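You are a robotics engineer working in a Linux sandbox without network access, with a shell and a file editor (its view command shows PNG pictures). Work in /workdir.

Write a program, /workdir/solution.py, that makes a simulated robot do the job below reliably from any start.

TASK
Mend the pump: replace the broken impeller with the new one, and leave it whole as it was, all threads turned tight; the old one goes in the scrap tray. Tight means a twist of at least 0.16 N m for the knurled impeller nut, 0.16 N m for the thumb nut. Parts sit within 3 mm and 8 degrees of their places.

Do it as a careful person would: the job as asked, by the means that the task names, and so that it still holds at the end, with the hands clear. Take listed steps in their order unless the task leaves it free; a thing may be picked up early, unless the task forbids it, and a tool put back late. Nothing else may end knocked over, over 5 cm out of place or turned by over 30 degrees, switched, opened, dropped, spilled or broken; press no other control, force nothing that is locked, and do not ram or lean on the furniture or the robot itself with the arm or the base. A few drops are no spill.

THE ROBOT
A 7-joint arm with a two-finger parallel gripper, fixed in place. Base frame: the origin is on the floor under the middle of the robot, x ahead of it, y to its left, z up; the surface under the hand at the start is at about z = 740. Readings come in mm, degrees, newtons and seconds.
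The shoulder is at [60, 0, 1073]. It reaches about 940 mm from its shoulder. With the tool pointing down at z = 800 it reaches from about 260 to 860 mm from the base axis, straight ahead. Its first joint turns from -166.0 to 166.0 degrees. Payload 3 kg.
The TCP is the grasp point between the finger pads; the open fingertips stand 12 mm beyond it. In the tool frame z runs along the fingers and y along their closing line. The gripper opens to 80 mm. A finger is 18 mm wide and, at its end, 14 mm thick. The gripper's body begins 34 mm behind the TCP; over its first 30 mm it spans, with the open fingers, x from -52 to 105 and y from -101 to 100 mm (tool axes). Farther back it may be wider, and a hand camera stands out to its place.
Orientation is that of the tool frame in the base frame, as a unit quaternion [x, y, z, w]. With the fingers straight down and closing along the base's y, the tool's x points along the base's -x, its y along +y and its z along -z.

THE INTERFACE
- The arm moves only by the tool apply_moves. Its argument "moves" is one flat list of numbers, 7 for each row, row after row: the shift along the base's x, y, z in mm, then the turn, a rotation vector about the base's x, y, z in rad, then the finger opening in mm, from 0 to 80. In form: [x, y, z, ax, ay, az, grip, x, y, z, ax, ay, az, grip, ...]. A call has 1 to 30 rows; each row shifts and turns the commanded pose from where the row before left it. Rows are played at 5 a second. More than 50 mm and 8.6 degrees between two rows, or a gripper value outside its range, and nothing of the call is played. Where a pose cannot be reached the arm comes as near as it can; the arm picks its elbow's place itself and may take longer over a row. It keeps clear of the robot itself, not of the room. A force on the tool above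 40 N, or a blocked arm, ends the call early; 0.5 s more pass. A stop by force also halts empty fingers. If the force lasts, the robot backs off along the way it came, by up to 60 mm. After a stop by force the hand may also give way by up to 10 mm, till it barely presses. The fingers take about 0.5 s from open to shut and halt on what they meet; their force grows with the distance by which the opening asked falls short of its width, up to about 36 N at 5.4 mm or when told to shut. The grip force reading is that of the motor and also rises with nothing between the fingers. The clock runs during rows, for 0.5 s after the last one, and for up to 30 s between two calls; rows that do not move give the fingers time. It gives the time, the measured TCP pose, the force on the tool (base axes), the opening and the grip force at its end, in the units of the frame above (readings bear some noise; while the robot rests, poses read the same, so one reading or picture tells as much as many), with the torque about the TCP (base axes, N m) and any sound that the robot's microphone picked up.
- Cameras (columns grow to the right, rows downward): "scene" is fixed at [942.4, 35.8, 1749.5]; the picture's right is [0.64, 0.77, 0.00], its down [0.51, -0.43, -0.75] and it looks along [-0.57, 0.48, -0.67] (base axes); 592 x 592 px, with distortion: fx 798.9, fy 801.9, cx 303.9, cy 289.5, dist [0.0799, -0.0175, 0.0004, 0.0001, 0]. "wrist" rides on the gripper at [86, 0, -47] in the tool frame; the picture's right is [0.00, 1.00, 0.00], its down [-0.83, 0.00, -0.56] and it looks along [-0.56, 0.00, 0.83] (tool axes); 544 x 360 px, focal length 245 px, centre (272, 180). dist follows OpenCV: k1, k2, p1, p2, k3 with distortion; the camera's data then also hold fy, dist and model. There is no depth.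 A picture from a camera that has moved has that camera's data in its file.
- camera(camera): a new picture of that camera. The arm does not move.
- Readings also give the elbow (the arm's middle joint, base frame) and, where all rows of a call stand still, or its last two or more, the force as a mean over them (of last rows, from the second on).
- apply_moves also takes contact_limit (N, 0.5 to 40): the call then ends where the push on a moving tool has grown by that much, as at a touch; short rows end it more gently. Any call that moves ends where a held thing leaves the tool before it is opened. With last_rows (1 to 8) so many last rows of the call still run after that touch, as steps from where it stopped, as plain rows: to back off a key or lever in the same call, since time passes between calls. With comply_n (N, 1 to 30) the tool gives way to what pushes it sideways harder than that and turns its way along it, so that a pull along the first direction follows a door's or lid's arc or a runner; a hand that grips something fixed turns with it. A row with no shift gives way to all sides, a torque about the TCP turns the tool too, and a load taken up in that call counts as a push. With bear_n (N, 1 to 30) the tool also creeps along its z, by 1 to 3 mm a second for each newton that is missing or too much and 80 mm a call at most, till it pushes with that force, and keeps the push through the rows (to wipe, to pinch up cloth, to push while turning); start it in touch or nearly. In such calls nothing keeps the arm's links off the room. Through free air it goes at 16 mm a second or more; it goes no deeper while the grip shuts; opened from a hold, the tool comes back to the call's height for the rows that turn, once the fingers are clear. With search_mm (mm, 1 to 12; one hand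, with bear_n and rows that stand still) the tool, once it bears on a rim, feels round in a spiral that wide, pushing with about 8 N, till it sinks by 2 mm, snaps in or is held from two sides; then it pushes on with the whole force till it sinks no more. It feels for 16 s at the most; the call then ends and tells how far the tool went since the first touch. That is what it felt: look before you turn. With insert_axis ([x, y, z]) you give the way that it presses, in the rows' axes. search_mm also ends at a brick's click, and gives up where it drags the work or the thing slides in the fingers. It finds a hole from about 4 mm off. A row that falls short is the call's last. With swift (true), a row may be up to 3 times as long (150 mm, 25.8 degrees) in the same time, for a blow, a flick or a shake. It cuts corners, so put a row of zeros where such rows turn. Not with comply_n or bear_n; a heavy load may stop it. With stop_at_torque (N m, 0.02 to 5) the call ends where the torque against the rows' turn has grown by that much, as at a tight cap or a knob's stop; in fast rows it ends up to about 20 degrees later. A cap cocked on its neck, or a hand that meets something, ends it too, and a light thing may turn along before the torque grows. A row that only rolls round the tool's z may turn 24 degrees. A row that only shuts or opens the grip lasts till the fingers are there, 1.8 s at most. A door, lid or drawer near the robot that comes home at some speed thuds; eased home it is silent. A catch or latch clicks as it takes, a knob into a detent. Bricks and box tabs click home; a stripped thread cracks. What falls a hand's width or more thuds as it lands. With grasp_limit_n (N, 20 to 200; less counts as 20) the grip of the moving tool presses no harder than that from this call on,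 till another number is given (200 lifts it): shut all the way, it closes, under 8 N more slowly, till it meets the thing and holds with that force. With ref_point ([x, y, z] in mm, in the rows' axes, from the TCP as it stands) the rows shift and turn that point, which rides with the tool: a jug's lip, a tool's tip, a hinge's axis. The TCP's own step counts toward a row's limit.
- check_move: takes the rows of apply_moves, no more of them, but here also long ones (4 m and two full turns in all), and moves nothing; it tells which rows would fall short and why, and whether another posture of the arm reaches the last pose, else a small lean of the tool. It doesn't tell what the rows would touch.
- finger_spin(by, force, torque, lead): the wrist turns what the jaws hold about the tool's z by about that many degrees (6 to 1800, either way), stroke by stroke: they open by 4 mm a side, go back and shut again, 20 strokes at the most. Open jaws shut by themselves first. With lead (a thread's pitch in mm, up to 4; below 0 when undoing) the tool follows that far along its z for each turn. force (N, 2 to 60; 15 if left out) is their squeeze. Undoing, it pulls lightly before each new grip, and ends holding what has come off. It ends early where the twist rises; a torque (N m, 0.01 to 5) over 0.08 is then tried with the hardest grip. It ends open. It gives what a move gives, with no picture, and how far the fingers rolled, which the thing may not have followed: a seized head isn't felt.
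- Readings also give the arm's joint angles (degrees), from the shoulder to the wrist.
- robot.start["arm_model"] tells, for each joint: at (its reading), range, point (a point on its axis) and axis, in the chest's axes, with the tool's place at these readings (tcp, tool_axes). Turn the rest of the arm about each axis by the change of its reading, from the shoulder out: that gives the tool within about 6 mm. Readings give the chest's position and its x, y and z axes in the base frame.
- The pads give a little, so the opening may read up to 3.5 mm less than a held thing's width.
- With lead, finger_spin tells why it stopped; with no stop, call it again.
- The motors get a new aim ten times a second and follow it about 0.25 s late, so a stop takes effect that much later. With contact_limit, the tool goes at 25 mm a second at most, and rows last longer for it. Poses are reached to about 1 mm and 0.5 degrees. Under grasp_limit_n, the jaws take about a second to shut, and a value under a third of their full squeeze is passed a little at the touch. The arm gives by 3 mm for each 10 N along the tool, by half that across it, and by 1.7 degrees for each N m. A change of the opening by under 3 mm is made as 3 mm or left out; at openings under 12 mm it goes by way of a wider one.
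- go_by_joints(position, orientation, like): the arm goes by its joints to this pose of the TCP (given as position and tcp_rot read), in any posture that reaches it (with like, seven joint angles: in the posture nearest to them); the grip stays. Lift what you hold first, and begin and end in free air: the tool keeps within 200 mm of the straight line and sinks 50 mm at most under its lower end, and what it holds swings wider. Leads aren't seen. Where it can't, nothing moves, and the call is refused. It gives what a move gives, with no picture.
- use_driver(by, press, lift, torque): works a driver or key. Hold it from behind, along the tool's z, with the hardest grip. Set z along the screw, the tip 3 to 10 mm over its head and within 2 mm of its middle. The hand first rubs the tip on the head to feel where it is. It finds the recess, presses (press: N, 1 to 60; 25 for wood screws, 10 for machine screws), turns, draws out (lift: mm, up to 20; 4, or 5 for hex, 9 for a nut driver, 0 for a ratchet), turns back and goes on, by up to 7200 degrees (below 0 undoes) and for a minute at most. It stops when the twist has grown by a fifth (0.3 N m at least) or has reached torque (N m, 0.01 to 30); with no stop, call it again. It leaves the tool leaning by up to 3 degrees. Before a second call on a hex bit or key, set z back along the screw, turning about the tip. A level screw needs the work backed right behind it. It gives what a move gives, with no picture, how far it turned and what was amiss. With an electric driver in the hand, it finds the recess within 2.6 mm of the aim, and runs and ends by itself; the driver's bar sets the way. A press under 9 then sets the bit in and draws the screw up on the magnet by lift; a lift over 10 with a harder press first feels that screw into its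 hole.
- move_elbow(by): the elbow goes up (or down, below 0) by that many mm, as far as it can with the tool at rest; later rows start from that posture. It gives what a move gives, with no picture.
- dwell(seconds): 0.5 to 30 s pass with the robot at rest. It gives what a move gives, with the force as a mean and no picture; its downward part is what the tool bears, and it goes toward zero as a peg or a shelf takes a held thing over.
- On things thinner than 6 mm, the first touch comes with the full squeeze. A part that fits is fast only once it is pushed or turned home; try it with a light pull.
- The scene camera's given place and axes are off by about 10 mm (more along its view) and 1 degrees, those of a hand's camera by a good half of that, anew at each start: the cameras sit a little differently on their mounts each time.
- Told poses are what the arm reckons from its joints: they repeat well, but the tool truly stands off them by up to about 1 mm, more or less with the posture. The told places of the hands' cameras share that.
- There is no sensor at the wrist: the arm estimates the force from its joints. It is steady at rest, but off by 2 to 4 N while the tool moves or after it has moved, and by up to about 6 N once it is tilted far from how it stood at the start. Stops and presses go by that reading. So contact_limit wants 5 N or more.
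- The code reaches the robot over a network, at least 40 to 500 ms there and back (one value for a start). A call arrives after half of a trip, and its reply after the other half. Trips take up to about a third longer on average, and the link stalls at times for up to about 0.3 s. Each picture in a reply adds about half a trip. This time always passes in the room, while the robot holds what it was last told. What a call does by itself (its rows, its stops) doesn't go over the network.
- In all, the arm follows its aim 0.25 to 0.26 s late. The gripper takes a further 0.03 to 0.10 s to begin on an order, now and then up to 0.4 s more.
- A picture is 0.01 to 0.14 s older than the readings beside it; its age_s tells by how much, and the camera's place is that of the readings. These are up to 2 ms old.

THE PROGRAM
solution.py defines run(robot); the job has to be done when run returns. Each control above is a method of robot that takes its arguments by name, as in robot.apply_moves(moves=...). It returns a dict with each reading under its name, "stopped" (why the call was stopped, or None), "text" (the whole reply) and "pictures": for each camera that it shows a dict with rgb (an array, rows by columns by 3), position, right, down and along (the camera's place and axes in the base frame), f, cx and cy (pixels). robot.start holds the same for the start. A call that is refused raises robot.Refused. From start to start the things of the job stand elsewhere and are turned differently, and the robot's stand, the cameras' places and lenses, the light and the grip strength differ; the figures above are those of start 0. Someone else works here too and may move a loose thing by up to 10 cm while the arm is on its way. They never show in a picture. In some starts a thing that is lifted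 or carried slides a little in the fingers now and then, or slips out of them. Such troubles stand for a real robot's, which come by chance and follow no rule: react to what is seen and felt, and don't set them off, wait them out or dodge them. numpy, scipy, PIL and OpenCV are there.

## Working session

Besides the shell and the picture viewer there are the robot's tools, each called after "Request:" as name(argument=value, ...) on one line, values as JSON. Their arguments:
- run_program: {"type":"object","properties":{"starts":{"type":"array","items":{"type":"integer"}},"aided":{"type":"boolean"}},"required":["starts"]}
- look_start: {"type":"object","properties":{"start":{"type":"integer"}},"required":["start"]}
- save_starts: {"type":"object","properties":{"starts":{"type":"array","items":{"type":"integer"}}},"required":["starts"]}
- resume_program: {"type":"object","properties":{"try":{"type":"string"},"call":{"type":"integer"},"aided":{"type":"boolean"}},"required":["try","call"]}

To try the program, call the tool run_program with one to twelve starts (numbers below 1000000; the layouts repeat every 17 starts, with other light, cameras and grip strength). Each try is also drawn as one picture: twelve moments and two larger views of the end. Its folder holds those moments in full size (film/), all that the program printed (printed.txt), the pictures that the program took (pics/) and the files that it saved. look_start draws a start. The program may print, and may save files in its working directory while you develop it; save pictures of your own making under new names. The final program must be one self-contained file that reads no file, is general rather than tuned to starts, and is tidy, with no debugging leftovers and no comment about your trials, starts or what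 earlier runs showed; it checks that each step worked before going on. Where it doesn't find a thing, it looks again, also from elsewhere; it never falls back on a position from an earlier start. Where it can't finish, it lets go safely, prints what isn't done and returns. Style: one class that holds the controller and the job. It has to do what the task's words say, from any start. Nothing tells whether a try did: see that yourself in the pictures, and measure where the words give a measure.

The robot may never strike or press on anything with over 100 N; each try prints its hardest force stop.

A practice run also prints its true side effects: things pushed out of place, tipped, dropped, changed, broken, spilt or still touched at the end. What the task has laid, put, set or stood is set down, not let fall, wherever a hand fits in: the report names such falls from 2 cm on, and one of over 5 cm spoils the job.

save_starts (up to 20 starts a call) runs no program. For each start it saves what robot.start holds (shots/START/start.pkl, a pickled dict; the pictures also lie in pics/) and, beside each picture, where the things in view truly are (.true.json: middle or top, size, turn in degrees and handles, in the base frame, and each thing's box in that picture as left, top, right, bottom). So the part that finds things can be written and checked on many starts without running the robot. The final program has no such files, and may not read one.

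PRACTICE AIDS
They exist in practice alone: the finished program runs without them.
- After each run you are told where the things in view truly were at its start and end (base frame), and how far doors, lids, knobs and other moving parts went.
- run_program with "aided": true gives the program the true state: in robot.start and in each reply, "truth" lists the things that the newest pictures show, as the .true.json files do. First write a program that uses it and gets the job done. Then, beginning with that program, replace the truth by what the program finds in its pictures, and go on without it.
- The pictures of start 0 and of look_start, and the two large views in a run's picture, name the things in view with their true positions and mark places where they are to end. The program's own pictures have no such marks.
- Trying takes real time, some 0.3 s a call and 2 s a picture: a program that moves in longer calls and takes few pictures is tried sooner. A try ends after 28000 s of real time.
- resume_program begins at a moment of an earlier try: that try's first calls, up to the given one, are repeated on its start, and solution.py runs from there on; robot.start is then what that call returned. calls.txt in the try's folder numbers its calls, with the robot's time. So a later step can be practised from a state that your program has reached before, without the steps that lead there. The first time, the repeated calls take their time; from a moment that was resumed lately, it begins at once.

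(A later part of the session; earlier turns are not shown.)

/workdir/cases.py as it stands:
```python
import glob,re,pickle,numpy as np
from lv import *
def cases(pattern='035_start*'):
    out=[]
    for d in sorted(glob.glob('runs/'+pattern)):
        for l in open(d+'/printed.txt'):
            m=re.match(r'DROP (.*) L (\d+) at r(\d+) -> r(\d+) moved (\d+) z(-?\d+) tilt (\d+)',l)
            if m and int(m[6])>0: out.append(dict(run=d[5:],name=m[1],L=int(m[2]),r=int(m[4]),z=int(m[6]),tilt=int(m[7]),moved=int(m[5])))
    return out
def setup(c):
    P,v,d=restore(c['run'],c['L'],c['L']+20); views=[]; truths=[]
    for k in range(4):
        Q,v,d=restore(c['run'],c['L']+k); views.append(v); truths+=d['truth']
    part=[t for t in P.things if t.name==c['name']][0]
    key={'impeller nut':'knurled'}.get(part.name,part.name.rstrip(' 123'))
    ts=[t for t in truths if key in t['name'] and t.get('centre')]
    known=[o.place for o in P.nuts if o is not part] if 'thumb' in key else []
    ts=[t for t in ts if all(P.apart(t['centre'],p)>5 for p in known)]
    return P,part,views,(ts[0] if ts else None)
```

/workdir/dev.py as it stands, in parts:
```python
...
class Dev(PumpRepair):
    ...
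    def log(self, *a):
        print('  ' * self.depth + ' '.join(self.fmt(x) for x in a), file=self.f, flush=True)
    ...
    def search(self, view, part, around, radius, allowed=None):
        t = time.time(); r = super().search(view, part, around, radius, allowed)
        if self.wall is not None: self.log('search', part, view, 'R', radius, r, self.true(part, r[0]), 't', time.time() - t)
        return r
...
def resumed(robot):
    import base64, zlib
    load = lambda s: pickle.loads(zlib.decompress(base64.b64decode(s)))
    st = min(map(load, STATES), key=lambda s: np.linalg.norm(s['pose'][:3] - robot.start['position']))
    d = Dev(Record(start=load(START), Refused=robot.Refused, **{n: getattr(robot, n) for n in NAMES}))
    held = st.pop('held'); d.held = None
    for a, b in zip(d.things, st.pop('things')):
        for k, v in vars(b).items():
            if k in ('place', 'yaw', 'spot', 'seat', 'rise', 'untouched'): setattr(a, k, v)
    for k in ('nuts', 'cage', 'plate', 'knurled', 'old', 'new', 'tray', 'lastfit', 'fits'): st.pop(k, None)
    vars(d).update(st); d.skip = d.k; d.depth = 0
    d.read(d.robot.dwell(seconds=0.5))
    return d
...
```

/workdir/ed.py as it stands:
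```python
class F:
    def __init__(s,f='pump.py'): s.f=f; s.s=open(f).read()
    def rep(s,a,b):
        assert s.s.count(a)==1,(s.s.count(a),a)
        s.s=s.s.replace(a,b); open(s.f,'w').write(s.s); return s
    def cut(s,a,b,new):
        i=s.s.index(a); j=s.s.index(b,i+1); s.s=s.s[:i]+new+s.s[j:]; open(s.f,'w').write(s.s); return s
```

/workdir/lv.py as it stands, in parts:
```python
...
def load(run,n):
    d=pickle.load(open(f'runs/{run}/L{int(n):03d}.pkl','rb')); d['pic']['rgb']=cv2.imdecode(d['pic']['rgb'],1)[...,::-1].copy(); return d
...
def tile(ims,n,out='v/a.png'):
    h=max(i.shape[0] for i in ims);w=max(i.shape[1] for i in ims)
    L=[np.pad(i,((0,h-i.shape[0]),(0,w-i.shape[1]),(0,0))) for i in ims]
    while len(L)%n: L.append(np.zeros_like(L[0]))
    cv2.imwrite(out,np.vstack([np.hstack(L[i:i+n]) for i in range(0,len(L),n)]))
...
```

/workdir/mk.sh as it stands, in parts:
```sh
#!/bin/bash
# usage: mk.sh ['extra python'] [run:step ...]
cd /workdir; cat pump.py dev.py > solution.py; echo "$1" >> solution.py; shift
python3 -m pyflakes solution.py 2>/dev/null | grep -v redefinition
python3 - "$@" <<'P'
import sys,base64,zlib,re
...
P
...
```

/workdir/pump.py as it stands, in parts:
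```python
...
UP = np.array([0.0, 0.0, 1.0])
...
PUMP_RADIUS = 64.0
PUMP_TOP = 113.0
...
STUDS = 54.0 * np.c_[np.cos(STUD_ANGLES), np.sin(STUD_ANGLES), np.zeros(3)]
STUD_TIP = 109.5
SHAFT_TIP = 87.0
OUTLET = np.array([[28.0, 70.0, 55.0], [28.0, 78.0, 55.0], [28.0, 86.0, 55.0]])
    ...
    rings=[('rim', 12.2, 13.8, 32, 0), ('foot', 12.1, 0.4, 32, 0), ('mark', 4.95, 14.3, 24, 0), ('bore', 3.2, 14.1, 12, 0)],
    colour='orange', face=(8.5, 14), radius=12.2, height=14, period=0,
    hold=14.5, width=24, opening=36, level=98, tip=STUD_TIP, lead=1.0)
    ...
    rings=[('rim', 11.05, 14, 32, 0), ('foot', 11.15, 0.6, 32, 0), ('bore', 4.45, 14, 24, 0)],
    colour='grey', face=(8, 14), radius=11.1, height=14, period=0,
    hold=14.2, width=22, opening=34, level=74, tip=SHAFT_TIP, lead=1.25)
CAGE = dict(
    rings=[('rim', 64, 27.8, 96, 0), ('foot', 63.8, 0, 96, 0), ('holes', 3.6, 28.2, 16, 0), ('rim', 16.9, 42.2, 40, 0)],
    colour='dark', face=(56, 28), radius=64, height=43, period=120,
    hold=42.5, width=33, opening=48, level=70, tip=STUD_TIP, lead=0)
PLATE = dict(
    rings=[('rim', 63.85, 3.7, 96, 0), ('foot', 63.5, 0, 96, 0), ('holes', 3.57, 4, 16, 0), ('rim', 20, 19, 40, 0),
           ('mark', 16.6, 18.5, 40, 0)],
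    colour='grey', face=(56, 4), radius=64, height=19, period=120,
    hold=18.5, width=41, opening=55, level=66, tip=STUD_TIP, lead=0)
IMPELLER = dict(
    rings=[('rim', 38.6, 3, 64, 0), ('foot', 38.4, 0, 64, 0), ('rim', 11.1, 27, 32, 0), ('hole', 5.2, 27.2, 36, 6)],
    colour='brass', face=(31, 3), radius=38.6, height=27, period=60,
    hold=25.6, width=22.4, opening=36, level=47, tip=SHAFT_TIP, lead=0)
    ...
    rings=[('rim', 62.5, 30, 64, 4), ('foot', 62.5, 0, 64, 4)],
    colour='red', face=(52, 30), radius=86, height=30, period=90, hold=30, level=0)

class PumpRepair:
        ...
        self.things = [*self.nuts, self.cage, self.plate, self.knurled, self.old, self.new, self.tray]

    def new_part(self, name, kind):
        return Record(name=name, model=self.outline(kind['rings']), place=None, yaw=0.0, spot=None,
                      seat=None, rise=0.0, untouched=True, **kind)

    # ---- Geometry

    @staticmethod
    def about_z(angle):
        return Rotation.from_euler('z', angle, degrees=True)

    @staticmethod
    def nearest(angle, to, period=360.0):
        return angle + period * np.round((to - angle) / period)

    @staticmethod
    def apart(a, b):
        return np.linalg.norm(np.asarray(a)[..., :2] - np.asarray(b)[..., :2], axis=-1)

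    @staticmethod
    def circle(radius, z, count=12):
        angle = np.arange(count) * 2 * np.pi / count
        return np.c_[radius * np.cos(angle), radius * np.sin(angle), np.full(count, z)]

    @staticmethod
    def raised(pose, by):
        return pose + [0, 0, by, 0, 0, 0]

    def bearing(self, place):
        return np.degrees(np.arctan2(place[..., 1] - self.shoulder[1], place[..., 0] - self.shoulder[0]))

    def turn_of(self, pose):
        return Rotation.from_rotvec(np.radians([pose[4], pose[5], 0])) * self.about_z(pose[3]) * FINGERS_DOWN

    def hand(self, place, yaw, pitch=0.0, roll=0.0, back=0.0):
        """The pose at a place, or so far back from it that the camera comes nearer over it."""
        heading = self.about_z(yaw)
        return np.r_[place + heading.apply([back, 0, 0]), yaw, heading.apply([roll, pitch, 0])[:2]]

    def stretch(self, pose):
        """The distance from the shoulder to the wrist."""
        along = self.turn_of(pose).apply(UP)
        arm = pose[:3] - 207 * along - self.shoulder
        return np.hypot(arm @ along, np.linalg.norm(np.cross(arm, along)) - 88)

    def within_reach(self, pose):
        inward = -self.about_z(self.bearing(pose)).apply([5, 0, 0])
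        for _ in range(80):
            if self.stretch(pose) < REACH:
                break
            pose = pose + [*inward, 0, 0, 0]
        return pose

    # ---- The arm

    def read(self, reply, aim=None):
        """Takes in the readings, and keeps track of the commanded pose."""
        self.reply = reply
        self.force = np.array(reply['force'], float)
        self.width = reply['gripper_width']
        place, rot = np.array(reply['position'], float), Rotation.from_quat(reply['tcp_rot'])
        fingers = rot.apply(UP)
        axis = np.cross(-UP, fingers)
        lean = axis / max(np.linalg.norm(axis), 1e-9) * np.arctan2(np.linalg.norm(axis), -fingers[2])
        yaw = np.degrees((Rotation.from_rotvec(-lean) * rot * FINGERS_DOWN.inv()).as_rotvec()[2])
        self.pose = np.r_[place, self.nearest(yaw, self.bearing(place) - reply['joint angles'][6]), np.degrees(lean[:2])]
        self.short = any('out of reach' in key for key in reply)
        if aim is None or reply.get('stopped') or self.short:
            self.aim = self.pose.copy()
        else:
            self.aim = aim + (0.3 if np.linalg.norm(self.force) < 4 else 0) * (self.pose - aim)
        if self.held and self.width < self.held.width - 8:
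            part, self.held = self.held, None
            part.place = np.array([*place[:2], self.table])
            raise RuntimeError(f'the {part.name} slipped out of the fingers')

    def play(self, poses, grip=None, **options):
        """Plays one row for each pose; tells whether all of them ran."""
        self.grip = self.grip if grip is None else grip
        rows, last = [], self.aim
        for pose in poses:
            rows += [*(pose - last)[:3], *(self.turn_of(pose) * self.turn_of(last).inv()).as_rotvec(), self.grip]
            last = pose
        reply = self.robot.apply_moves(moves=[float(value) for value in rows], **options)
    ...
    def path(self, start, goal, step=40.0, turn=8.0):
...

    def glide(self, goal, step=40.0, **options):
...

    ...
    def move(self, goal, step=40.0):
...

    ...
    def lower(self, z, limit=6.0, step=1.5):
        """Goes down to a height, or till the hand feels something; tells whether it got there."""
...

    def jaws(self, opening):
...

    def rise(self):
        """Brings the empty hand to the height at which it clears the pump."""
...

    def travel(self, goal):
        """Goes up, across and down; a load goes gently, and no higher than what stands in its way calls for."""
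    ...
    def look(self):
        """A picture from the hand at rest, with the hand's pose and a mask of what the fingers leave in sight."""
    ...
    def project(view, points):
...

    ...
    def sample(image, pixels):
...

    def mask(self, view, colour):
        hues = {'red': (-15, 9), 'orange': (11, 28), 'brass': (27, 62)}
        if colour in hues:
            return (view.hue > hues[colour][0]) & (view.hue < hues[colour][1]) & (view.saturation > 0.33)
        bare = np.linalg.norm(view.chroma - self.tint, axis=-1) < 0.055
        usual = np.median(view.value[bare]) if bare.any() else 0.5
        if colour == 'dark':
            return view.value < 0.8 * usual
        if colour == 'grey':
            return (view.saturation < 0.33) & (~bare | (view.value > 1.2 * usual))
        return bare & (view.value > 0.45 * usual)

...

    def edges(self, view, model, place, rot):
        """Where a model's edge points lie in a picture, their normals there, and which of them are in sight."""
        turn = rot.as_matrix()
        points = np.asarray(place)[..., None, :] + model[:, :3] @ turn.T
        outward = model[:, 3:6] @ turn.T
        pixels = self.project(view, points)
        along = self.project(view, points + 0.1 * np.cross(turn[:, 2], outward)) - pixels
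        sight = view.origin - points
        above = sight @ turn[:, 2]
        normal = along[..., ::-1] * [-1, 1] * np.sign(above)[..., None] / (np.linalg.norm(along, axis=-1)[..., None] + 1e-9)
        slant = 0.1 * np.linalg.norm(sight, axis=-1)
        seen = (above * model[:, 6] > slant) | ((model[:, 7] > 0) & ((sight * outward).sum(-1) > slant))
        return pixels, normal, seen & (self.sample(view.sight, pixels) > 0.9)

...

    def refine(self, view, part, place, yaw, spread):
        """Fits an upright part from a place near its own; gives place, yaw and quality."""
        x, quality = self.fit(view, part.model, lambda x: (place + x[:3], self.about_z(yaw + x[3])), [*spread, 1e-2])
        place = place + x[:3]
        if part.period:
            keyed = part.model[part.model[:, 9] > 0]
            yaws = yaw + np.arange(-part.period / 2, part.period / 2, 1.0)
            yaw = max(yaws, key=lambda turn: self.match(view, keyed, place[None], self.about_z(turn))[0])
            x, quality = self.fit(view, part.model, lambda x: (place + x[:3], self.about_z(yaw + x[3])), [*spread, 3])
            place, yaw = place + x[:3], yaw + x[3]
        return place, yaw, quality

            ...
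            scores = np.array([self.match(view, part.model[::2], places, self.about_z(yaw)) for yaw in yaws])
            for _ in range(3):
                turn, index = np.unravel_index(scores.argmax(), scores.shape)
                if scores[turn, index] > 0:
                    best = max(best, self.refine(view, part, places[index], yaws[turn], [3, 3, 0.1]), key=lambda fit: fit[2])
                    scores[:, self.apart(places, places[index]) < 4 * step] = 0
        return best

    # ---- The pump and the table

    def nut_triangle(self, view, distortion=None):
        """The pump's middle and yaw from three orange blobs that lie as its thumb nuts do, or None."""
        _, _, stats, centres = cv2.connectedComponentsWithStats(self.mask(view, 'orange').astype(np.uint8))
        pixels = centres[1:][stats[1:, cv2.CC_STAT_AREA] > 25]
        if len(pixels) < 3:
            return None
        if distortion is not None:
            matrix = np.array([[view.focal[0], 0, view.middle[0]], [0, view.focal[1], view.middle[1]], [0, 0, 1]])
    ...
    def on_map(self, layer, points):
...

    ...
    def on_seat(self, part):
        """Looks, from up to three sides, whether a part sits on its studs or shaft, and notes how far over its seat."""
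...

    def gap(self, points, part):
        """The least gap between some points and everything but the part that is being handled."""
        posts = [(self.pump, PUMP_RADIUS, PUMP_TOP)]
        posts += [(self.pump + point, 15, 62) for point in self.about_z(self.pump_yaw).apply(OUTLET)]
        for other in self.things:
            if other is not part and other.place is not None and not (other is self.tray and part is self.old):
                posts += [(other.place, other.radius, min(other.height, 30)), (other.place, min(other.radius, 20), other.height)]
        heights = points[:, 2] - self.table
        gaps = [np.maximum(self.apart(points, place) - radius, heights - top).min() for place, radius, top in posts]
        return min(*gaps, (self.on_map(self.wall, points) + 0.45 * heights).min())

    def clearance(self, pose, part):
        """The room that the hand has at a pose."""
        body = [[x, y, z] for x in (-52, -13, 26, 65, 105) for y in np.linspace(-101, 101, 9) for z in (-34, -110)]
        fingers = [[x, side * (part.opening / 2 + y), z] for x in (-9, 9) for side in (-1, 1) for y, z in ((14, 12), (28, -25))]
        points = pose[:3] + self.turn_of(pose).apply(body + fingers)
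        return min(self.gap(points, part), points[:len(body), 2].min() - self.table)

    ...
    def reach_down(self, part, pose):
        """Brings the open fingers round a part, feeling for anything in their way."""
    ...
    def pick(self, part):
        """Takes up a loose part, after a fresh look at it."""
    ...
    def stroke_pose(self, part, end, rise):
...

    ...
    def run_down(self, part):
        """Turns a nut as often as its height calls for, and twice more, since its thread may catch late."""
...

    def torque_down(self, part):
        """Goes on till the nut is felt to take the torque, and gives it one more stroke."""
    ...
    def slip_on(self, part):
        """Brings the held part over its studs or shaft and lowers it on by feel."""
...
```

View /workdir/v/a.png

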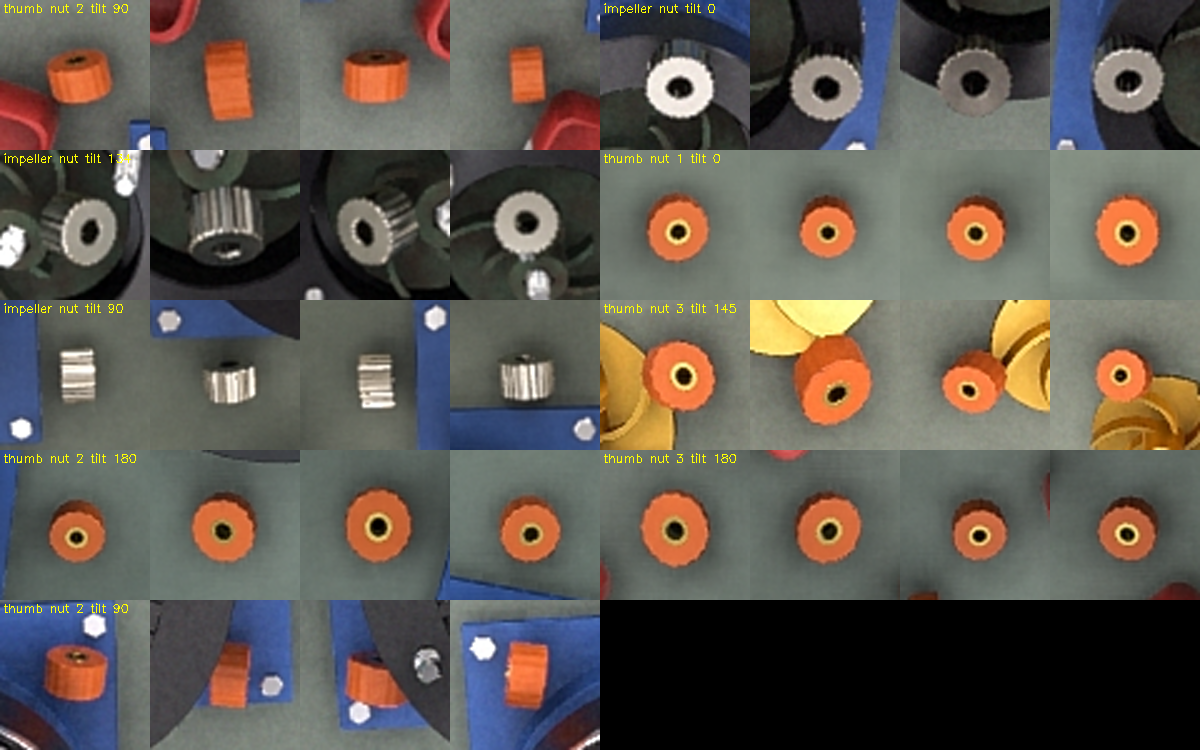

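```bash
cd /workdir && grep "STEP" runs/035_start6/log.txt | cut -c1-80; ls runs/035_start6/state*; tail -n 3 runs/035_start6/calls.txt; cat > x1.py <<'E'
def main(d):
    nut = d.nuts[1]; print(nut.place, nut.seat)
    nut.place = np.array([180., 624, d.table]); nut.untouched = False
    d.grip = 36; d.rise()
    d.pick(nut); print('tilt', [(t['centre'], t['tilt']) for t in d.truth if 'thumb' in t['name']])
    print(d.slip_on(nut), nut.rise)
    d.run_down(nut); d.torque_down(nut); print(d.on_seat(nut), nut.rise, [(t['centre'], t['tilt'], t['yaw']) for t in d.truth if 'thumb' in t['name']])
    d.reach_down(nut, d.stroke_pose(nut, 1, 0)); d.jaws(0); d.play([d.raised(d.aim, 4)] * 3); print('pull', d.force, d.pose); d.jaws(30); d.rise()
    place = np.array([-150., 520, d.table]); b = d.bearing(place)
    d.travel(d.hand(place + 250 * UP, b)); d.look(); print([(t['name'], t.get('centre')) for t in d.truth])
    for yaw, pitches in ((b + 90, (0, 30, 45, 55, 65, 75, 85)), (b + 90, (-20, -30, -40, -55))):
        d.travel(d.hand(place + 150 * UP, yaw))
        for p in pitches:
            goal = d.hand(place + 110 * UP, yaw, p)
            ok = d.glide(goal); d.play([d.aim])
            if not ok: print(p, 'short', d.reply['joint angles']); continue
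            for _ in range(3):
                before = d.pose[2]
                if d.lower(d.table + 4, 8, 3) or d.pose[2] > before - 1: break
            print(p, 'h %.1f' % (d.pose[2] - d.table), np.round(d.pose[3:]), d.force, d.short, d.reply['joint angles'])
            if p in (65, -40): d.robot.camera(camera='scene'); cv2.imwrite('s%d.png' % p, np.asarray(d.pic['rgb'], np.uint8)[..., ::-1])
            d.move(d.raised(d.aim, d.table + 110 - d.aim[2]))
        d.move(d.hand(place + 150 * UP, yaw))
E
python3 - <<'E'
import pickle,numpy as np
for k in (4,48):
    try: s=pickle.load(open(f'/workdir/runs/035_start6/state{k:02d}.pkl','rb')); print(k,s['calls'],[(t.name,None if t.place is None else np.round(t.place), None if t.spot is None else np.round(t.spot)) for t in s['things']])
    except Exception as e: print(e)
E
```

```text
STEP 1 call 22 time 33.20 None ((thumb nut 1 [195.0, 510.0, 740.7]) (thumb nut 2
runs/035_start6/state01.pkl
runs/035_start6/state34.pkl
runs/035_start6/state41.pkl
runs/035_start6/state48.pkl
runs/035_start6/state65.pkl
runs/035_start6/state77.pkl
336 703.3 s apply_moves
337 703.6 s camera
338 704.1 s camera
[Errno 2] No such file or directory: '/workdir/runs/035_start6/state04.pkl'
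48 190 [('thumb nut 1', array([149., 583., 741.]), array([195., 510., 741.])), ('thumb nut 2', array([-58., 624., 741.]), array([-240.,  565.,  741.])), ('thumb nut 3', array([165., 671., 741.]), array([180., 690., 741.])), ('strainer cage', array([ 50., 615., 811.]), array([-150.,  645.,  741.])), ('suction plate', array([ 50., 615., 807.]), array([-125.,  490.,  741.])), ('impeller nut', array([ 50., 615., 815.]), array([-70., 735., 741.])), ('broken impeller', array([ 50., 615., 788.]), None), ('new impeller', array([123., 761., 741.]), None), ('scrap tray', array([294., 621., 741.]), None)]
```

```bash
cd /workdir && python3 - <<'E'
s=open('mk.sh').read()
s=s.replace("""print(run,re.search(f'STEP {k} call \\\\d+',open(f'runs/{run}/log.txt').read()).group())""","""import pickle; sys.path.insert(0,'.'); print(run,'call',pickle.load(open(f'runs/{run}/state{int(k):02d}.pkl','rb'))['calls'])""")
open('mk.sh','w').write(s)
s=open('dev.py').read()
s=s.replace("vars(d).update(st); d.skip = d.k; d.depth = 0","vars(d).update({k: v for k, v in st.items() if k not in ('drops', 'dropped')}); d.skip = getattr(d, 'k', 0); d.depth = 0")
open('dev.py','w').write(s)
E
sed -i 's/nut = d.nuts\[1\]/nut = d.nuts[2]/' x1.py; ./mk.sh "$(cat x1.py)" 035_start6:48; sed -n '188,192p' runs/035_start6/calls.txt
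```

```text
035_start6 call 190
188 406.9 s apply_moves
189 407.2 s camera
190 407.7 s camera
191 411.7 s apply_moves
192 412.0 s camera
```

Request:
resume_program(try="035_start6", call=190, aided=true)

```text
start 6: the program ran to its end; ended at 733 s after 142 calls; force stops 1, the hardest at 40 N; side effects: none; picture: runs/038_start6/film.png
truly, at the start (base frame, mm): new impeller middle [124.0, 760.0, 753.0], turned 17.0 degrees; suction plate middle [50.0, 615.0, 815.0], turned 0.0 degrees; strainer cage middle [50.0, 615.0, 831.0], turned 0.0 degrees; thumb nut middle [50.0, 669.0, 845.0], turned 0.0 degrees; thumb nut middle [3.0, 588.0, 845.0], turned 0.0 degrees; thumb nut middle [97.0, 588.0, 845.0], turned 0.0 degrees; scrap top [292.0, 619.0, 744.0], turned 121.0 degrees; scrap tray middle [292.0, 619.0, 755.0], turned 121.0 degrees
truly, at the end (base frame, mm): new impeller middle [124.0, 760.0, 753.0], turned 17.0 degrees; suction plate middle [50.0, 615.0, 815.0], turned 0.0 degrees; strainer cage middle [50.0, 615.0, 831.0], turned 0.0 degrees; thumb nut middle [149.0, 583.0, 753.0], turned 89.0 degrees; thumb nut middle [97.0, 588.0, 845.0], turned -83.0 degrees; scrap top [292.0, 619.0, 744.0], turned 121.0 degrees
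[164.8        671.1        740.70224063] [ 97.02558284 588.24237168 838.70224063]
tilt [([149.0, 583.0, 753.0], 90), ([180.0, 623.0, 747.0], 180)]
True 6.199096173278576
True -0.16892201412736085 [([149.0, 583.0, 753.0], 90, 89.0), ([97.0, 588.0, 845.0], 180, -83.0)]
pull [-1.5  1.9 -9.2] [ 9.73000000e+01  5.88100000e+02  8.52700000e+02  1.93553566e+02
 -2.41106748e-01  8.67480078e-02]
[('new impeller', [124.0, 760.0, 753.0]), ('suction plate', [50.0, 615.0, 815.0]), ('strainer cage', [50.0, 615.0, 831.0]), ('knurled impeller nut', [50.0, 615.0, 821.0]), ('thumb nut', [149.0, 583.0, 753.0]), ('thumb nut', [-58.0, 624.0, 747.0]), ('thumb nut', [97.0, 588.0, 845.0]), ('scrap', None)]
0 h 12.0 [202.   0.  -0.] [-0.2  0.9  0.2] False [94.1, 36.9, 15.7, 121.4, -23.2, 24.5, -73.9]
30 h 15.3 [202.  11. -28.] [-0.6  0.1 -1.9] False [110.8, 37.9, 6.9, 115.3, -53.9, 44.3, -40.1]
45 h 15.2 [202.  17. -41.] [ 0.   0.3 -2. ] False [108.2, 42.7, 15.4, 110.3, -66.5, 62.5, -30.3]
55 h 16.5 [202.  21. -51.] [-0.4  1.5 -0.6] False [108.2, 46.7, 19.4, 107.1, -72.6, 74.9, -26.2]
65 h 28.4 [202.  24. -61.] [-0.2 -0.8 -1.7] False [108.8, 50.6, 22.7, 103.4, -76.8, 88.2, -24.1]
75 h 38.5 [202.  28. -70.] [-0.9 -0.1 -2.6] False [108.2, 55.4, 26.7, 100.1, -82.6, 100.9, -23.1]
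85 h 47.6 [202.  32. -79.] [ 0.3  0.7 -1.8] False [109.1, 60.2, 28.3, 96.4, -87.4, 112.1, -22.9]
-20 h 14.1 [202.  -7.  18.] [-1.1  0.4  2. ] False [51.4, 59.7, 53.0, 117.8, -47.4, 35.9, -69.8]
-30 h 14.5 [202. -11.  28.] [ 0.2 -0.6  0.1] False [46.4, 66.0, 56.3, 116.7, -40.5, 37.1, -79.1]
-40 h 22.3 [202. -15.  37.] [-0.5  0.   0.8] False [41.6, 71.8, 59.6, 115.8, -34.5, 39.7, -86.6]
-55 h 49.4 [202. -21.  51.] [ 0.1 -1.2  1.6] False [35.2, 80.8, 65.0, 113.3, -25.6, 47.8, -95.8]
t 732.6 pics 36 calls 332
```

```bash
cd /workdir && cp pump.py pump_v2.py && grep -n "passed its limit" runs/038_start6/log.txt | cut -c1-200; python3 - <<'E'
import pickle
s=pickle.load(open('shots/0/start.pkl','rb')); print(s['arm_model']['range'])
E
python3 - <<'E'
from cases import *
C=cases(); ims=[]
sel=[c for c in C if (c['run'],c['L']) in [('035_start11',40),('035_start7',40),('035_start4',35),('035_start15',63),('035_start16',51),('035_start2',47)]]
for c in sel:
    P,part,views,t=setup(c)
    for v in views[1:3]:
        im=v.rgb[...,::-1].copy(); m=P.mask(v,part.colour)
        cs,_=cv2.findContours(m.astype(np.uint8),cv2.RETR_LIST,cv2.CHAIN_APPROX_SIMPLE); cv2.drawContours(im,cs,-1,(255,0,255),1)
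        im=cv2.resize(im,None,fx=.75,fy=.75,interpolation=cv2.INTER_AREA); cv2.putText(im,f"{c['name']} tilt {c['tilt']}",(3,12),0,.4,(0,255,255),1); ims.append(im)
tile(ims,4)
E
```

```text
94:#270 597.10 6r [-0.0, -0.0, -17.2] a0 g30 {'contact_limit': 8} -> (-150.10 519.80 752.70) F (-0.80 0.60 0.00) Tz 0.07 w 29.90 gf 0.10 j3 15.70 stopped in row 5: the force on the tool passed its lim
[[-164.0, 164.0], [-99.0, 99.0], [-164.0, 164.0], [6.0, 174.0], [-164.0, 164.0], [-33.0, 179.0], [-209.0, 119.0]]
```

View /workdir/v/a.png

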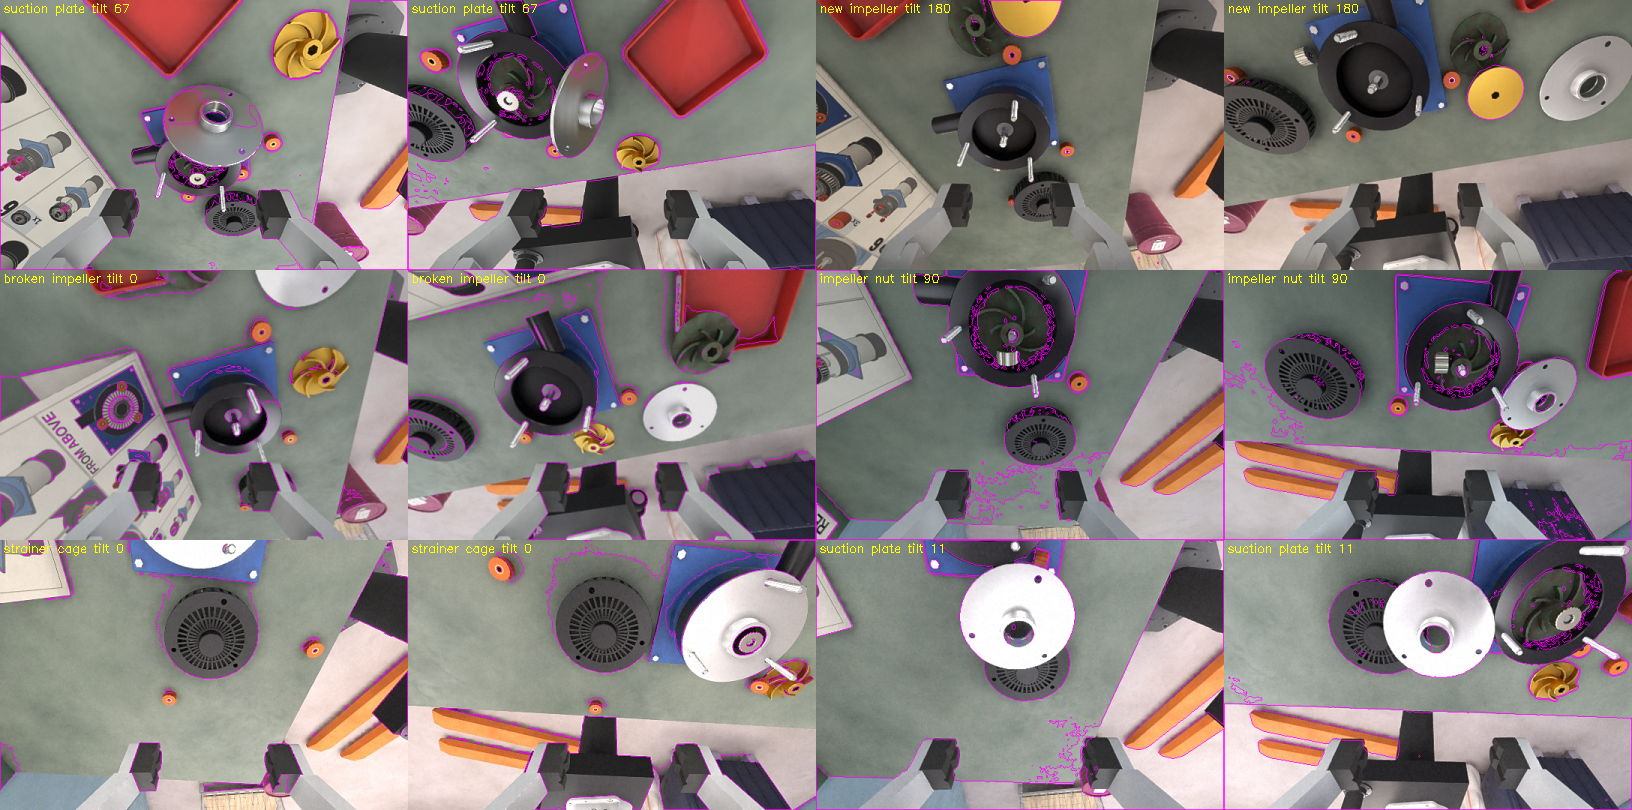

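```bash
cd /workdir && python3 - <<'E'
from ed import F
f=F('pump.py')
f.cut("    def edges(self, view, model, place, rot):","    def refine(self",'''    def edges(self, view, model, place, turn):
        """Where a model's edge points lie in a picture, their normals there, and which of them are in sight."""
        turn = np.swapaxes(turn, -1, -2)
        points = np.asarray(place)[..., None, :] + model[:, :3] @ turn
        outward = model[:, 3:6] @ turn
        pixels = self.project(view, points)
        along = self.project(view, points + 0.1 * np.cross(UP, model[:, 3:6]) @ turn) - pixels
        sight = view.origin - points
        above = (sight * turn[..., 2:, :]).sum(-1)
        normal = along[..., ::-1] * [-1, 1] * np.sign(above)[..., None] / (np.linalg.norm(along, axis=-1)[..., None] + 1e-9)
        slant = 0.1 * np.linalg.norm(sight, axis=-1)
        seen = (above * model[:, 6] > slant) | ((model[:, 7] > 0) & ((sight * outward).sum(-1) > slant))
        return pixels, normal, seen & (self.sample(view.sight, pixels) > 0.9)

    @staticmethod
    def contrast(step, dark):
        return np.where(dark > 0, step.mean(-1), np.sqrt((step ** 2).mean(-1)))

    def match(self, view, model, places, rot):
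        """How well the picture's edges agree with the model at each of many places, with one turn or one for each."""
        turns = np.broadcast_to(rot.as_matrix(), (len(places), 3, 3))
        scores = []
        for k in range(0, len(places), 1000):
            pixels, normal, seen = self.edges(view, model, places[k:k + 1000], turns[k:k + 1000])
            across, along = (self.sample(view.log, pixels + way) - self.sample(view.log, pixels - way)
                             for way in (1.3 * normal, 1.3 * normal[..., ::-1] * [-1, 1]))
            strength = np.maximum(self.contrast(across, model[:, 8]) - np.sqrt((along ** 2).mean(-1)), 0)
            scores.append((strength / (strength + 0.08) * seen).sum(-1) / np.maximum(seen.sum(-1), 0.4 * len(model)))
        return np.concatenate(scores)

    def trace(self, view, model, place, rot, reach):
        """The picture's edges next to the model's: their pixels, normals and weights, and which were looked for."""
        pixels, normal, seen = self.edges(view, model, place, rot.as_matrix())
        index, offsets = np.arange(len(model)), np.arange(-reach - 0.75, reach + 0.76, 0.25)
        profile = np.exp(self.sample(view.log, pixels[:, None] + offsets[:, None] * normal[:, None]))
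        step = (profile[:, 4:] - profile[:, :-4]) / profile.mean((1, 2))[:, None, None]
        strength, offsets = self.contrast(step, model[:, 8:9]), offsets[3:-3]
        peak = (strength[:, 1:-1] >= strength[:, :-2]) & (strength[:, 1:-1] >= strength[:, 2:])
        best = np.argmax(peak * strength[:, 1:-1] * np.exp(-0.5 * (offsets / reach) ** 2), 1)
        a, b, c = (strength[index, best + k] for k in range(3))
        shift = offsets[best] + 0.25 * np.clip(0.5 * (a - c) / np.minimum(a - 2 * b + c, -1e-6), -1, 1)
        return pixels + shift[:, None] * normal, normal, seen * peak[index, best] * np.clip(b / 0.08, 0, 1) * (b > 0.02), seen

    def fit(self, views, model, pose_of, spread):
        """Fits the parameters of pose_of to the edges; gives them and the share of edges found in the better pictures."""
        spread = np.asarray(spread, float)
        x = np.zeros(len(spread))

        def miss(x):
            place, rot = pose_of(x)
            points = place + rot.apply(model[:, :3])
            return (([self.project(view, points) for view in views] - found) * normal).sum(-1).ravel()

        for reach in (4, 2.5, 1.5, 1.5):
            found, normal, weight, seen = map(np.array, zip(*(self.trace(view, model, *pose_of(x), reach) for view in views)))
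            for _ in range(3):
                error = miss(x)
                slope = np.array([miss(x + 0.01 * unit) - error for unit in np.eye(len(x))]).T / 0.01
                trust = slope.T * weight.ravel() / (1 + (error / (0.35 * reach)) ** 2) ** 2
                x = x - np.linalg.solve(trust @ slope + np.diag(spread ** -2), trust @ error + x / spread ** 2)
        hits = weight * (np.abs(miss(x)) < 0.9).reshape(weight.shape)
        return x, self.better(hits.sum(1) / np.maximum(seen.sum(1), 0.4 * len(model)))

    @staticmethod
    def better(scores):
        """The mean over several pictures but the worst, in which the thing may be hidden."""
        return np.sort(scores, axis=0)[min(1, len(scores) - 1):].mean(0)

''')
f.s=f.s.replace("self.fit(view, ","self.fit([view], "); open('pump.py','w').write(f.s)
f.rep("""    # ---- The pump and the table
""",'''    @staticmethod
    def along(axes):
        """The least turns that bring an upright part's axis onto these."""
        x, y, z = np.moveaxis(axes, -1, 0)
        return Rotation.from_quat(np.stack([-y, x, 0 * x, z + np.linalg.norm(axes, axis=-1) + 1e-9], -1))

    def likeness(self, views, masks, part, guesses, sharp):
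        """Scores guesses [middle, axis]: the part's colour within and not around it, and, if sharp, its edges."""
        rots = self.along(guesses[:, 3:])
        places = guesses[:, :3] - rots.apply(UP) * part.height / 2
        radius, top = part.face
        rings = np.vstack([self.circle(radius, top), self.circle(0.75 * radius, top / 2), self.circle(1.1 * part.radius + 4, top / 2)])
        points = places[:, None] + rings @ np.swapaxes(rots.as_matrix(), 1, 2)
        scores = []
        for view, mask in zip(views, masks):
            shown = self.sample(mask, self.project(view, points))
            scores.append(shown[:, :24].mean(1) - 0.6 * shown[:, 24:].mean(1))
            if sharp:
                scores[-1] += 2 * self.match(view, part.model[part.model[:, 9] == 0][::2], places, rots)
        sunk = np.minimum(points[:, :12, 2].min(1), places[:, 2] + rots.apply(UP)[:, 2] * part.height) - self.table < -3
        buried = (self.gaps(guesses[:, None, :3], part) < -5).any(-1)
        return self.better(scores) - 2 * (sunk | buried)

    def scan(self, views, part, around, radius):
        """The place and axis of a part that may lie anyhow, and the fit's quality: a random search that narrows in."""
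        random = np.random.default_rng(0)
        masks = [cv2.GaussianBlur(self.mask(view, part.colour) * view.sight, (0, 0), 1.5) for view in views]

        def guess(near, shift, lean):
            guesses = near + random.normal(size=near.shape) * np.repeat([shift, lean], 3)
            guesses[..., 3:] /= np.linalg.norm(guesses[..., 3:], axis=-1, keepdims=True)
            return guesses

        def leaders(guesses, count, sharp):
            scores, chosen = self.likeness(views, masks, part, guesses, sharp), []
            for _ in range(count):
                chosen.append(guesses[scores.argmax()])
                scores[np.linalg.norm((guesses - chosen[-1]) * np.repeat([3 / part.radius, 2], 3), axis=1) < 1] = -9
            return np.array(chosen)

        def climb(best, shift, lean, tries, sharp):
            guesses = guess(np.repeat(best[:, None], tries, 1), shift, lean)
            guesses[:, 0] = best
            scores = self.likeness(views, masks, part, guesses.reshape(-1, 6), sharp).reshape(-1, tries)
            return guesses[np.arange(len(best)), scores.argmax(1)]

        middles = [*around[:2], self.table] + random.uniform([-radius, -radius, 5], [radius, radius, 135], (60000, 3))
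        best = leaders(guess(np.c_[middles, np.tile(UP, (len(middles), 1))], 0, 1), 60, False)
        for share in (0.25, 0.12, 0.06):
            best = climb(best, share * part.radius, 1.5 * share, 120, False)
        best = leaders(best, 16, False)
        for shift, lean in ((3, 25), (3, 12), (2, 6), (1.5, 3), (1, 2)):
            best = climb(best, shift, min(lean / part.radius, 0.6), 250, True)
        fits = []
        for leader in leaders(best, 8, True):
            rot = self.along(leader[3:])

            def pose_of(x):
                turned = rot * Rotation.from_rotvec(np.radians([x[3], x[4], 0]))
                return leader[:3] + x[:3] - turned.apply(UP) * part.height / 2, turned

            x, quality = self.fit(views, part.model[part.model[:, 9] == 0], pose_of, [4, 4, 4, 10, 10])
            place, rot = pose_of(x)
            score = self.likeness(views, masks, part, np.r_[leader[:3] + x[:3], rot.apply(UP)][None], False)[0]
            fits.append((quality + 0.5 * score, place, rot.apply(UP), quality, score))
        return sorted(fits, key=lambda fit: -fit[0])

    # ---- The pump and the table
''')
f.cut("    def gap(self, points, part):","    def clearance(self",'''    def gaps(self, points, part):
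        """The gaps between a set of points and each thing but the part that is being handled, taken as upright posts."""
        turn = self.about_z(self.pump_yaw)
        posts = [(*self.pump, PUMP_RADIUS, PUMP_TOP if self.held else 60), (*self.pump, 5, SHAFT_TIP)]
        posts += [(*self.pump + stud, 5, STUD_TIP) for stud in turn.apply(STUDS)]
        posts += [(*self.pump + point, 15, 7) for point in turn.apply(OUTLET)]
        for other in self.things:
            if other is not part and other.place is not None and not (other is self.tray and part is self.old):
                posts += [(*other.place, other.radius, other.body), (*other.place, min(other.radius, 20), other.height)]
        posts = np.array(posts)
        points = points[..., None, :]
        gaps = np.maximum(self.apart(points, posts) - posts[:, 3], points[..., 2] - posts[:, 2] - posts[:, 4])
        wall = self.on_map(self.wall, points) + 0.45 * (points[..., 2] - self.table)
        return np.concatenate([gaps, wall], -1).min(-2)

''')
f.rep("radius=12.2, height=14,","radius=12.2, body=14, height=14,")
f.rep("radius=11.1, height=14,","radius=11.1, body=14, height=14,")
f.rep("radius=64, height=43,","radius=64, body=28, height=43,")
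f.rep("radius=64, height=19,","radius=64, body=4, height=19,")
f.rep("radius=38.6, height=27,","radius=38.6, body=15, height=27,")
f.rep("radius=86, height=30,","radius=86, body=30, height=30,")
f.rep("('rim', 16.9, 42.2, 40, 0)","('mark', 16.9, 42.2, 40, 0)")
f.rep("('rim', 20, 19, 40, 0)","('mark', 20, 19, 40, 0)")
f.rep("('rim', 11.1, 27, 32, 0)","('mark', 11.1, 27, 32, 0)")
f.rep("""            return view.value < 0.8 * usual
        if colour == 'grey':
            return (view.saturation < 0.33) & (~bare | (view.value > 1.2 * usual))
""","""            return (view.value < 0.8 * usual) & ((view.saturation < 0.45) | (view.value < 0.25 * usual))
        if colour == 'grey':
            return (view.saturation < 0.33) & (view.value > np.where(bare, 1.2, 0.7) * usual)
""")
E
cat > t7.py <<'E'
from cases import *
import time,sys
from multiprocessing import Pool
def one(c):
    P,part,views,t=setup(c)
    if t is None: return c,None,None
    t0=time.time(); fits=P.scan(views,part,part.place,200); dt=time.time()-t0
    def d(f):
        m=f[1]+f[2]*part.height/2; tilt=np.degrees(np.arccos(f[2][2])); e=np.linalg.norm(m-t['centre']); et=tilt-t['tilt']
        if part.lead: et=min(tilt,180-tilt)-min(t['tilt'],180-t['tilt'])
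        return e,et
    e,et=d(fits[0]); ok=e<3 and abs(et)<8
    other=[f for f in fits if d(f)[0]>8]
    s='%s %s %s L%d r%d z%d tilt%d away%.0f | err %.1f %.0f q %.2f c %.2f | wrong %s | %.0fs'%('ok ' if ok else 'BAD',c['run'][4:],c['name'],c['L'],c['r'],c['z'],c['tilt'],P.apart(part.place,t['centre']),e,et,fits[0][3],fits[0][4],'q %.2f c %.2f'%other[0][3:] if other else '-',dt)
    return c,s,fits
if __name__=='__main__':
    C=[c for c in cases(sys.argv[2] if len(sys.argv)>2 else '035_start*') if re.search(sys.argv[1],c['name'])]
    with Pool() as p: R=p.map(one,C,1)
    for c,s,f in sorted(R,key=lambda r:r[0]['name'][:7]):
        if s: print(s)
E
nproc; OMP_NUM_THREADS=1 OPENBLAS_NUM_THREADS=1 timeout 560 python3 t7.py .
```

```text
2
ok  start15 broken impeller L56 r134 z13 tilt0 away74 | err 1.2 0 q 0.84 c 0.85 | wrong q 0.37 c 0.83 | 3s
ok  start16 broken impeller L51 r205 z43 tilt0 away116 | err 1.3 0 q 0.76 c 0.82 | wrong q 0.65 c 0.81 | 3s
ok  start1 impeller nut L45 r53 z73 tilt0 away11 | err 1.4 1 q 0.95 c 0.85 | wrong q 0.32 c 0.67 | 2s
BAD start10 impeller nut L46 r23 z72 tilt134 away31 | err 201.2 4 q 0.48 c 0.43 | wrong q 0.48 c 0.43 | 2s
ok  start13 impeller nut L45 r24 z70 tilt90 away18 | err 1.1 -1 q 0.70 c 0.64 | wrong q 0.55 c 0.71 | 2s
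BAD start15 impeller nut L50 r104 z12 tilt90 away14 | err 3.1 -58 q 0.51 c 0.77 | wrong q 0.40 c 0.69 | 2s
ok  start17 impeller nut L45 r59 z73 tilt0 away9 | err 0.9 1 q 0.99 c 0.84 | wrong q 0.41 c 0.43 | 2s
BAD start2 impeller nut L47 r24 z70 tilt90 away21 | err 2.1 -61 q 0.56 c 0.73 | wrong q 0.49 c 0.45 | 2s
ok  start6 impeller nut L45 r101 z13 tilt0 away3 | err 0.5 0 q 0.96 c 0.90 | wrong q 0.37 c 0.67 | 2s
ok  start15 new impeller L63 r160 z14 tilt180 away102 | err 0.6 -1 q 0.84 c 1.00 | wrong q 0.71 c 1.00 | 3s
ok  start16 new impeller L56 r133 z13 tilt0 away50 | err 0.4 0 q 0.90 c 1.00 | wrong q 0.33 c 0.92 | 3s
ok  start6 new impeller L57 r234 z14 tilt180 away182 | err 0.9 -2 q 0.70 c 0.87 | wrong q 0.62 c 0.86 | 3s
ok  start14 strainer cage L36 r1 z91 tilt0 away1 | err 1.8 0 q 0.80 c 0.70 | wrong q 0.28 c 0.77 | 4s
ok  start4 strainer cage L35 r154 z21 tilt0 away15 | err 1.2 1 q 0.85 c 0.74 | wrong q 0.30 c 0.71 | 4s
BAD start11 suction plate L40 r86 z62 tilt67 away29 | err 14.6 46 q 0.78 c 0.53 | wrong q 0.78 c 0.53 | 4s
ok  start2 suction plate L40 r159 z22 tilt12 away50 | err 0.4 -0 q 0.92 c 0.99 | wrong q 0.84 c 0.98 | 4s
BAD start4 suction plate L42 r11 z118 tilt0 away16 | err 14.0 180 q 0.87 c 0.97 | wrong q 0.87 c 0.97 | 4s
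BAD start7 suction plate L40 r128 z64 tilt11 away9 | err 15.8 159 q 0.88 c 0.94 | wrong q 0.88 c 0.94 | 4s
ok  start1 thumb nut 1 L14 r91 z13 tilt0 away4 | err 1.0 1 q 0.96 c 0.77 | wrong q 0.36 c 0.75 | 2s
BAD start1 thumb nut 2 L21 r143 z13 tilt90 away60 | err 136.6 -43 q 0.57 c 0.77 | wrong q 0.57 c 0.77 | 2s
BAD start1 thumb nut 3 L28 r131 z7 tilt0 away9 | err 45.5 2 q 0.98 c 0.81 | wrong q 0.98 c 0.81 | 2s
BAD start10 thumb nut 1 L14 r121 z13 tilt90 away11 | err 2.2 -78 q 0.48 c 0.93 | wrong q 0.98 c -1.36 | 2s
ok  start10 thumb nut 2 L21 r191 z13 tilt90 away143 | err 1.7 -1 q 0.78 c 0.62 | wrong q 0.45 c 0.94 | 2s
ok  start10 thumb nut 3 L28 r262 z7 tilt180 away182 | err 1.9 3 q 0.96 c 0.71 | wrong - | 2s
ok  start11 thumb nut 1 L14 r133 z7 tilt0 away34 | err 0.7 1 q 0.99 c 0.78 | wrong q 0.39 c 0.75 | 2s
ok  start11 thumb nut 2 L21 r96 z13 tilt0 away3 | err 0.5 2 q 0.99 c 0.79 | wrong q 0.38 c 0.75 | 2s
ok  start11 thumb nut 3 L28 r124 z7 tilt0 away12 | err 0.7 1 q 0.99 c 0.78 | wrong q 0.98 c 0.78 | 2s
ok  start13 thumb nut 1 L14 r84 z13 tilt0 away3 | err 0.7 3 q 0.90 c 0.76 | wrong q 0.44 c 0.75 | 2s
ok  start13 thumb nut 2 L21 r117 z7 tilt0 away33 | err 0.5 1 q 0.95 c 0.79 | wrong q 0.40 c 0.74 | 2s
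ok  start13 thumb nut 3 L28 r123 z7 tilt0 away9 | err 1.1 0 q 0.98 c 0.77 | wrong - | 2s
BAD start14 thumb nut 1 L14 r246 z7 tilt180 away142 | err 3.2 1 q 0.99 c 0.64 | wrong q 0.50 c 0.71 | 2s
BAD start14 thumb nut 2 L21 r128 z13 tilt90 away30 | err 3.0 -68 q 0.47 c 0.95 | wrong q 0.38 c 0.79 | 2s
ok  start14 thumb nut 3 L28 r225 z7 tilt0 away148 | err 2.2 2 q 0.92 c 0.71 | wrong - | 2s
ok  start15 thumb nut 1 L14 r218 z7 tilt0 away124 | err 1.1 0 q 1.00 c 0.66 | wrong q 0.39 c 0.73 | 2s
ok  start15 thumb nut 2 L21 r127 z7 tilt0 away3 | err 1.3 1 q 0.97 c 0.80 | wrong - | 2s
ok  start15 thumb nut 3 L28 r112 z7 tilt0 away6 | err 0.8 0 q 0.98 c 0.79 | wrong - | 2s
BAD start16 thumb nut 1 L14 r337 z7 tilt0 away245 | err 308.6 41 q 0.32 c 0.73 | wrong q 0.32 c 0.73 | 2s
ok  start16 thumb nut 2 L21 r145 z7 tilt0 away21 | err 0.4 1 q 0.99 c 0.78 | wrong q 0.38 c 0.70 | 2s
ok  start16 thumb nut 3 L28 r114 z7 tilt0 away26 | err 0.9 0 q 0.98 c 0.79 | wrong - | 2s
BAD start17 thumb nut 1 L14 r206 z13 tilt90 away142 | err 2.2 -55 q 0.55 c 0.91 | wrong q 0.46 c 0.79 | 2s
ok  start17 thumb nut 2 L21 r258 z7 tilt0 away149 | err 1.1 2 q 1.00 c 0.65 | wrong q 0.36 c 0.57 | 2s
BAD start17 thumb nut 3 L28 r114 z13 tilt90 away24 | err 1.3 -64 q 0.50 c 0.91 | wrong - | 2s
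ok  start2 thumb nut 1 L14 r129 z7 tilt0 away24 | err 0.3 1 q 1.00 c 0.77 | wrong q 0.33 c 0.69 | 2s
ok  start2 thumb nut 2 L21 r130 z7 tilt0 away12 | err 0.8 1 q 1.00 c 0.77 | wrong q 0.30 c 0.79 | 2s
ok  start4 thumb nut 1 L14 r282 z7 tilt0 away189 | err 1.1 0 q 1.00 c 0.63 | wrong q 0.50 c 0.76 | 2s
ok  start4 thumb nut 2 L21 r243 z7 tilt0 away176 | err 1.7 1 q 0.86 c 0.53 | wrong q 0.44 c 0.74 | 2s
ok  start4 thumb nut 3 L28 r158 z13 tilt145 away80 | err 1.9 -1 q 0.98 c 0.74 | wrong - | 2s
ok  start6 thumb nut 1 L14 r104 z13 tilt90 away15 | err 0.6 -0 q 0.76 c 0.63 | wrong q 0.94 c -1.23 | 2s
ok  start6 thumb nut 2 L21 r108 z7 tilt180 away42 | err 1.1 2 q 1.00 c 0.79 | wrong q 0.47 c 0.81 | 2s
ok  start6 thumb nut 3 L28 r130 z7 tilt180 away49 | err 1.2 2 q 0.99 c 0.80 | wrong q 0.86 c 0.58 | 2s
ok  start7 thumb nut 1 L14 r197 z7 tilt0 away108 | err 1.5 1 q 1.00 c 0.72 | wrong q 0.46 c 0.74 | 2s
ok  start7 thumb nut 2 L21 r80 z19 tilt90 away16 | err 2.1 -1 q 0.68 c 0.54 | wrong q 0.45 c 0.77 | 2s
ok  start7 thumb nut 3 L28 r116 z7 tilt0 away22 | err 1.8 0 q 0.99 c 0.79 | wrong q 1.00 c -1.23 | 2s
```

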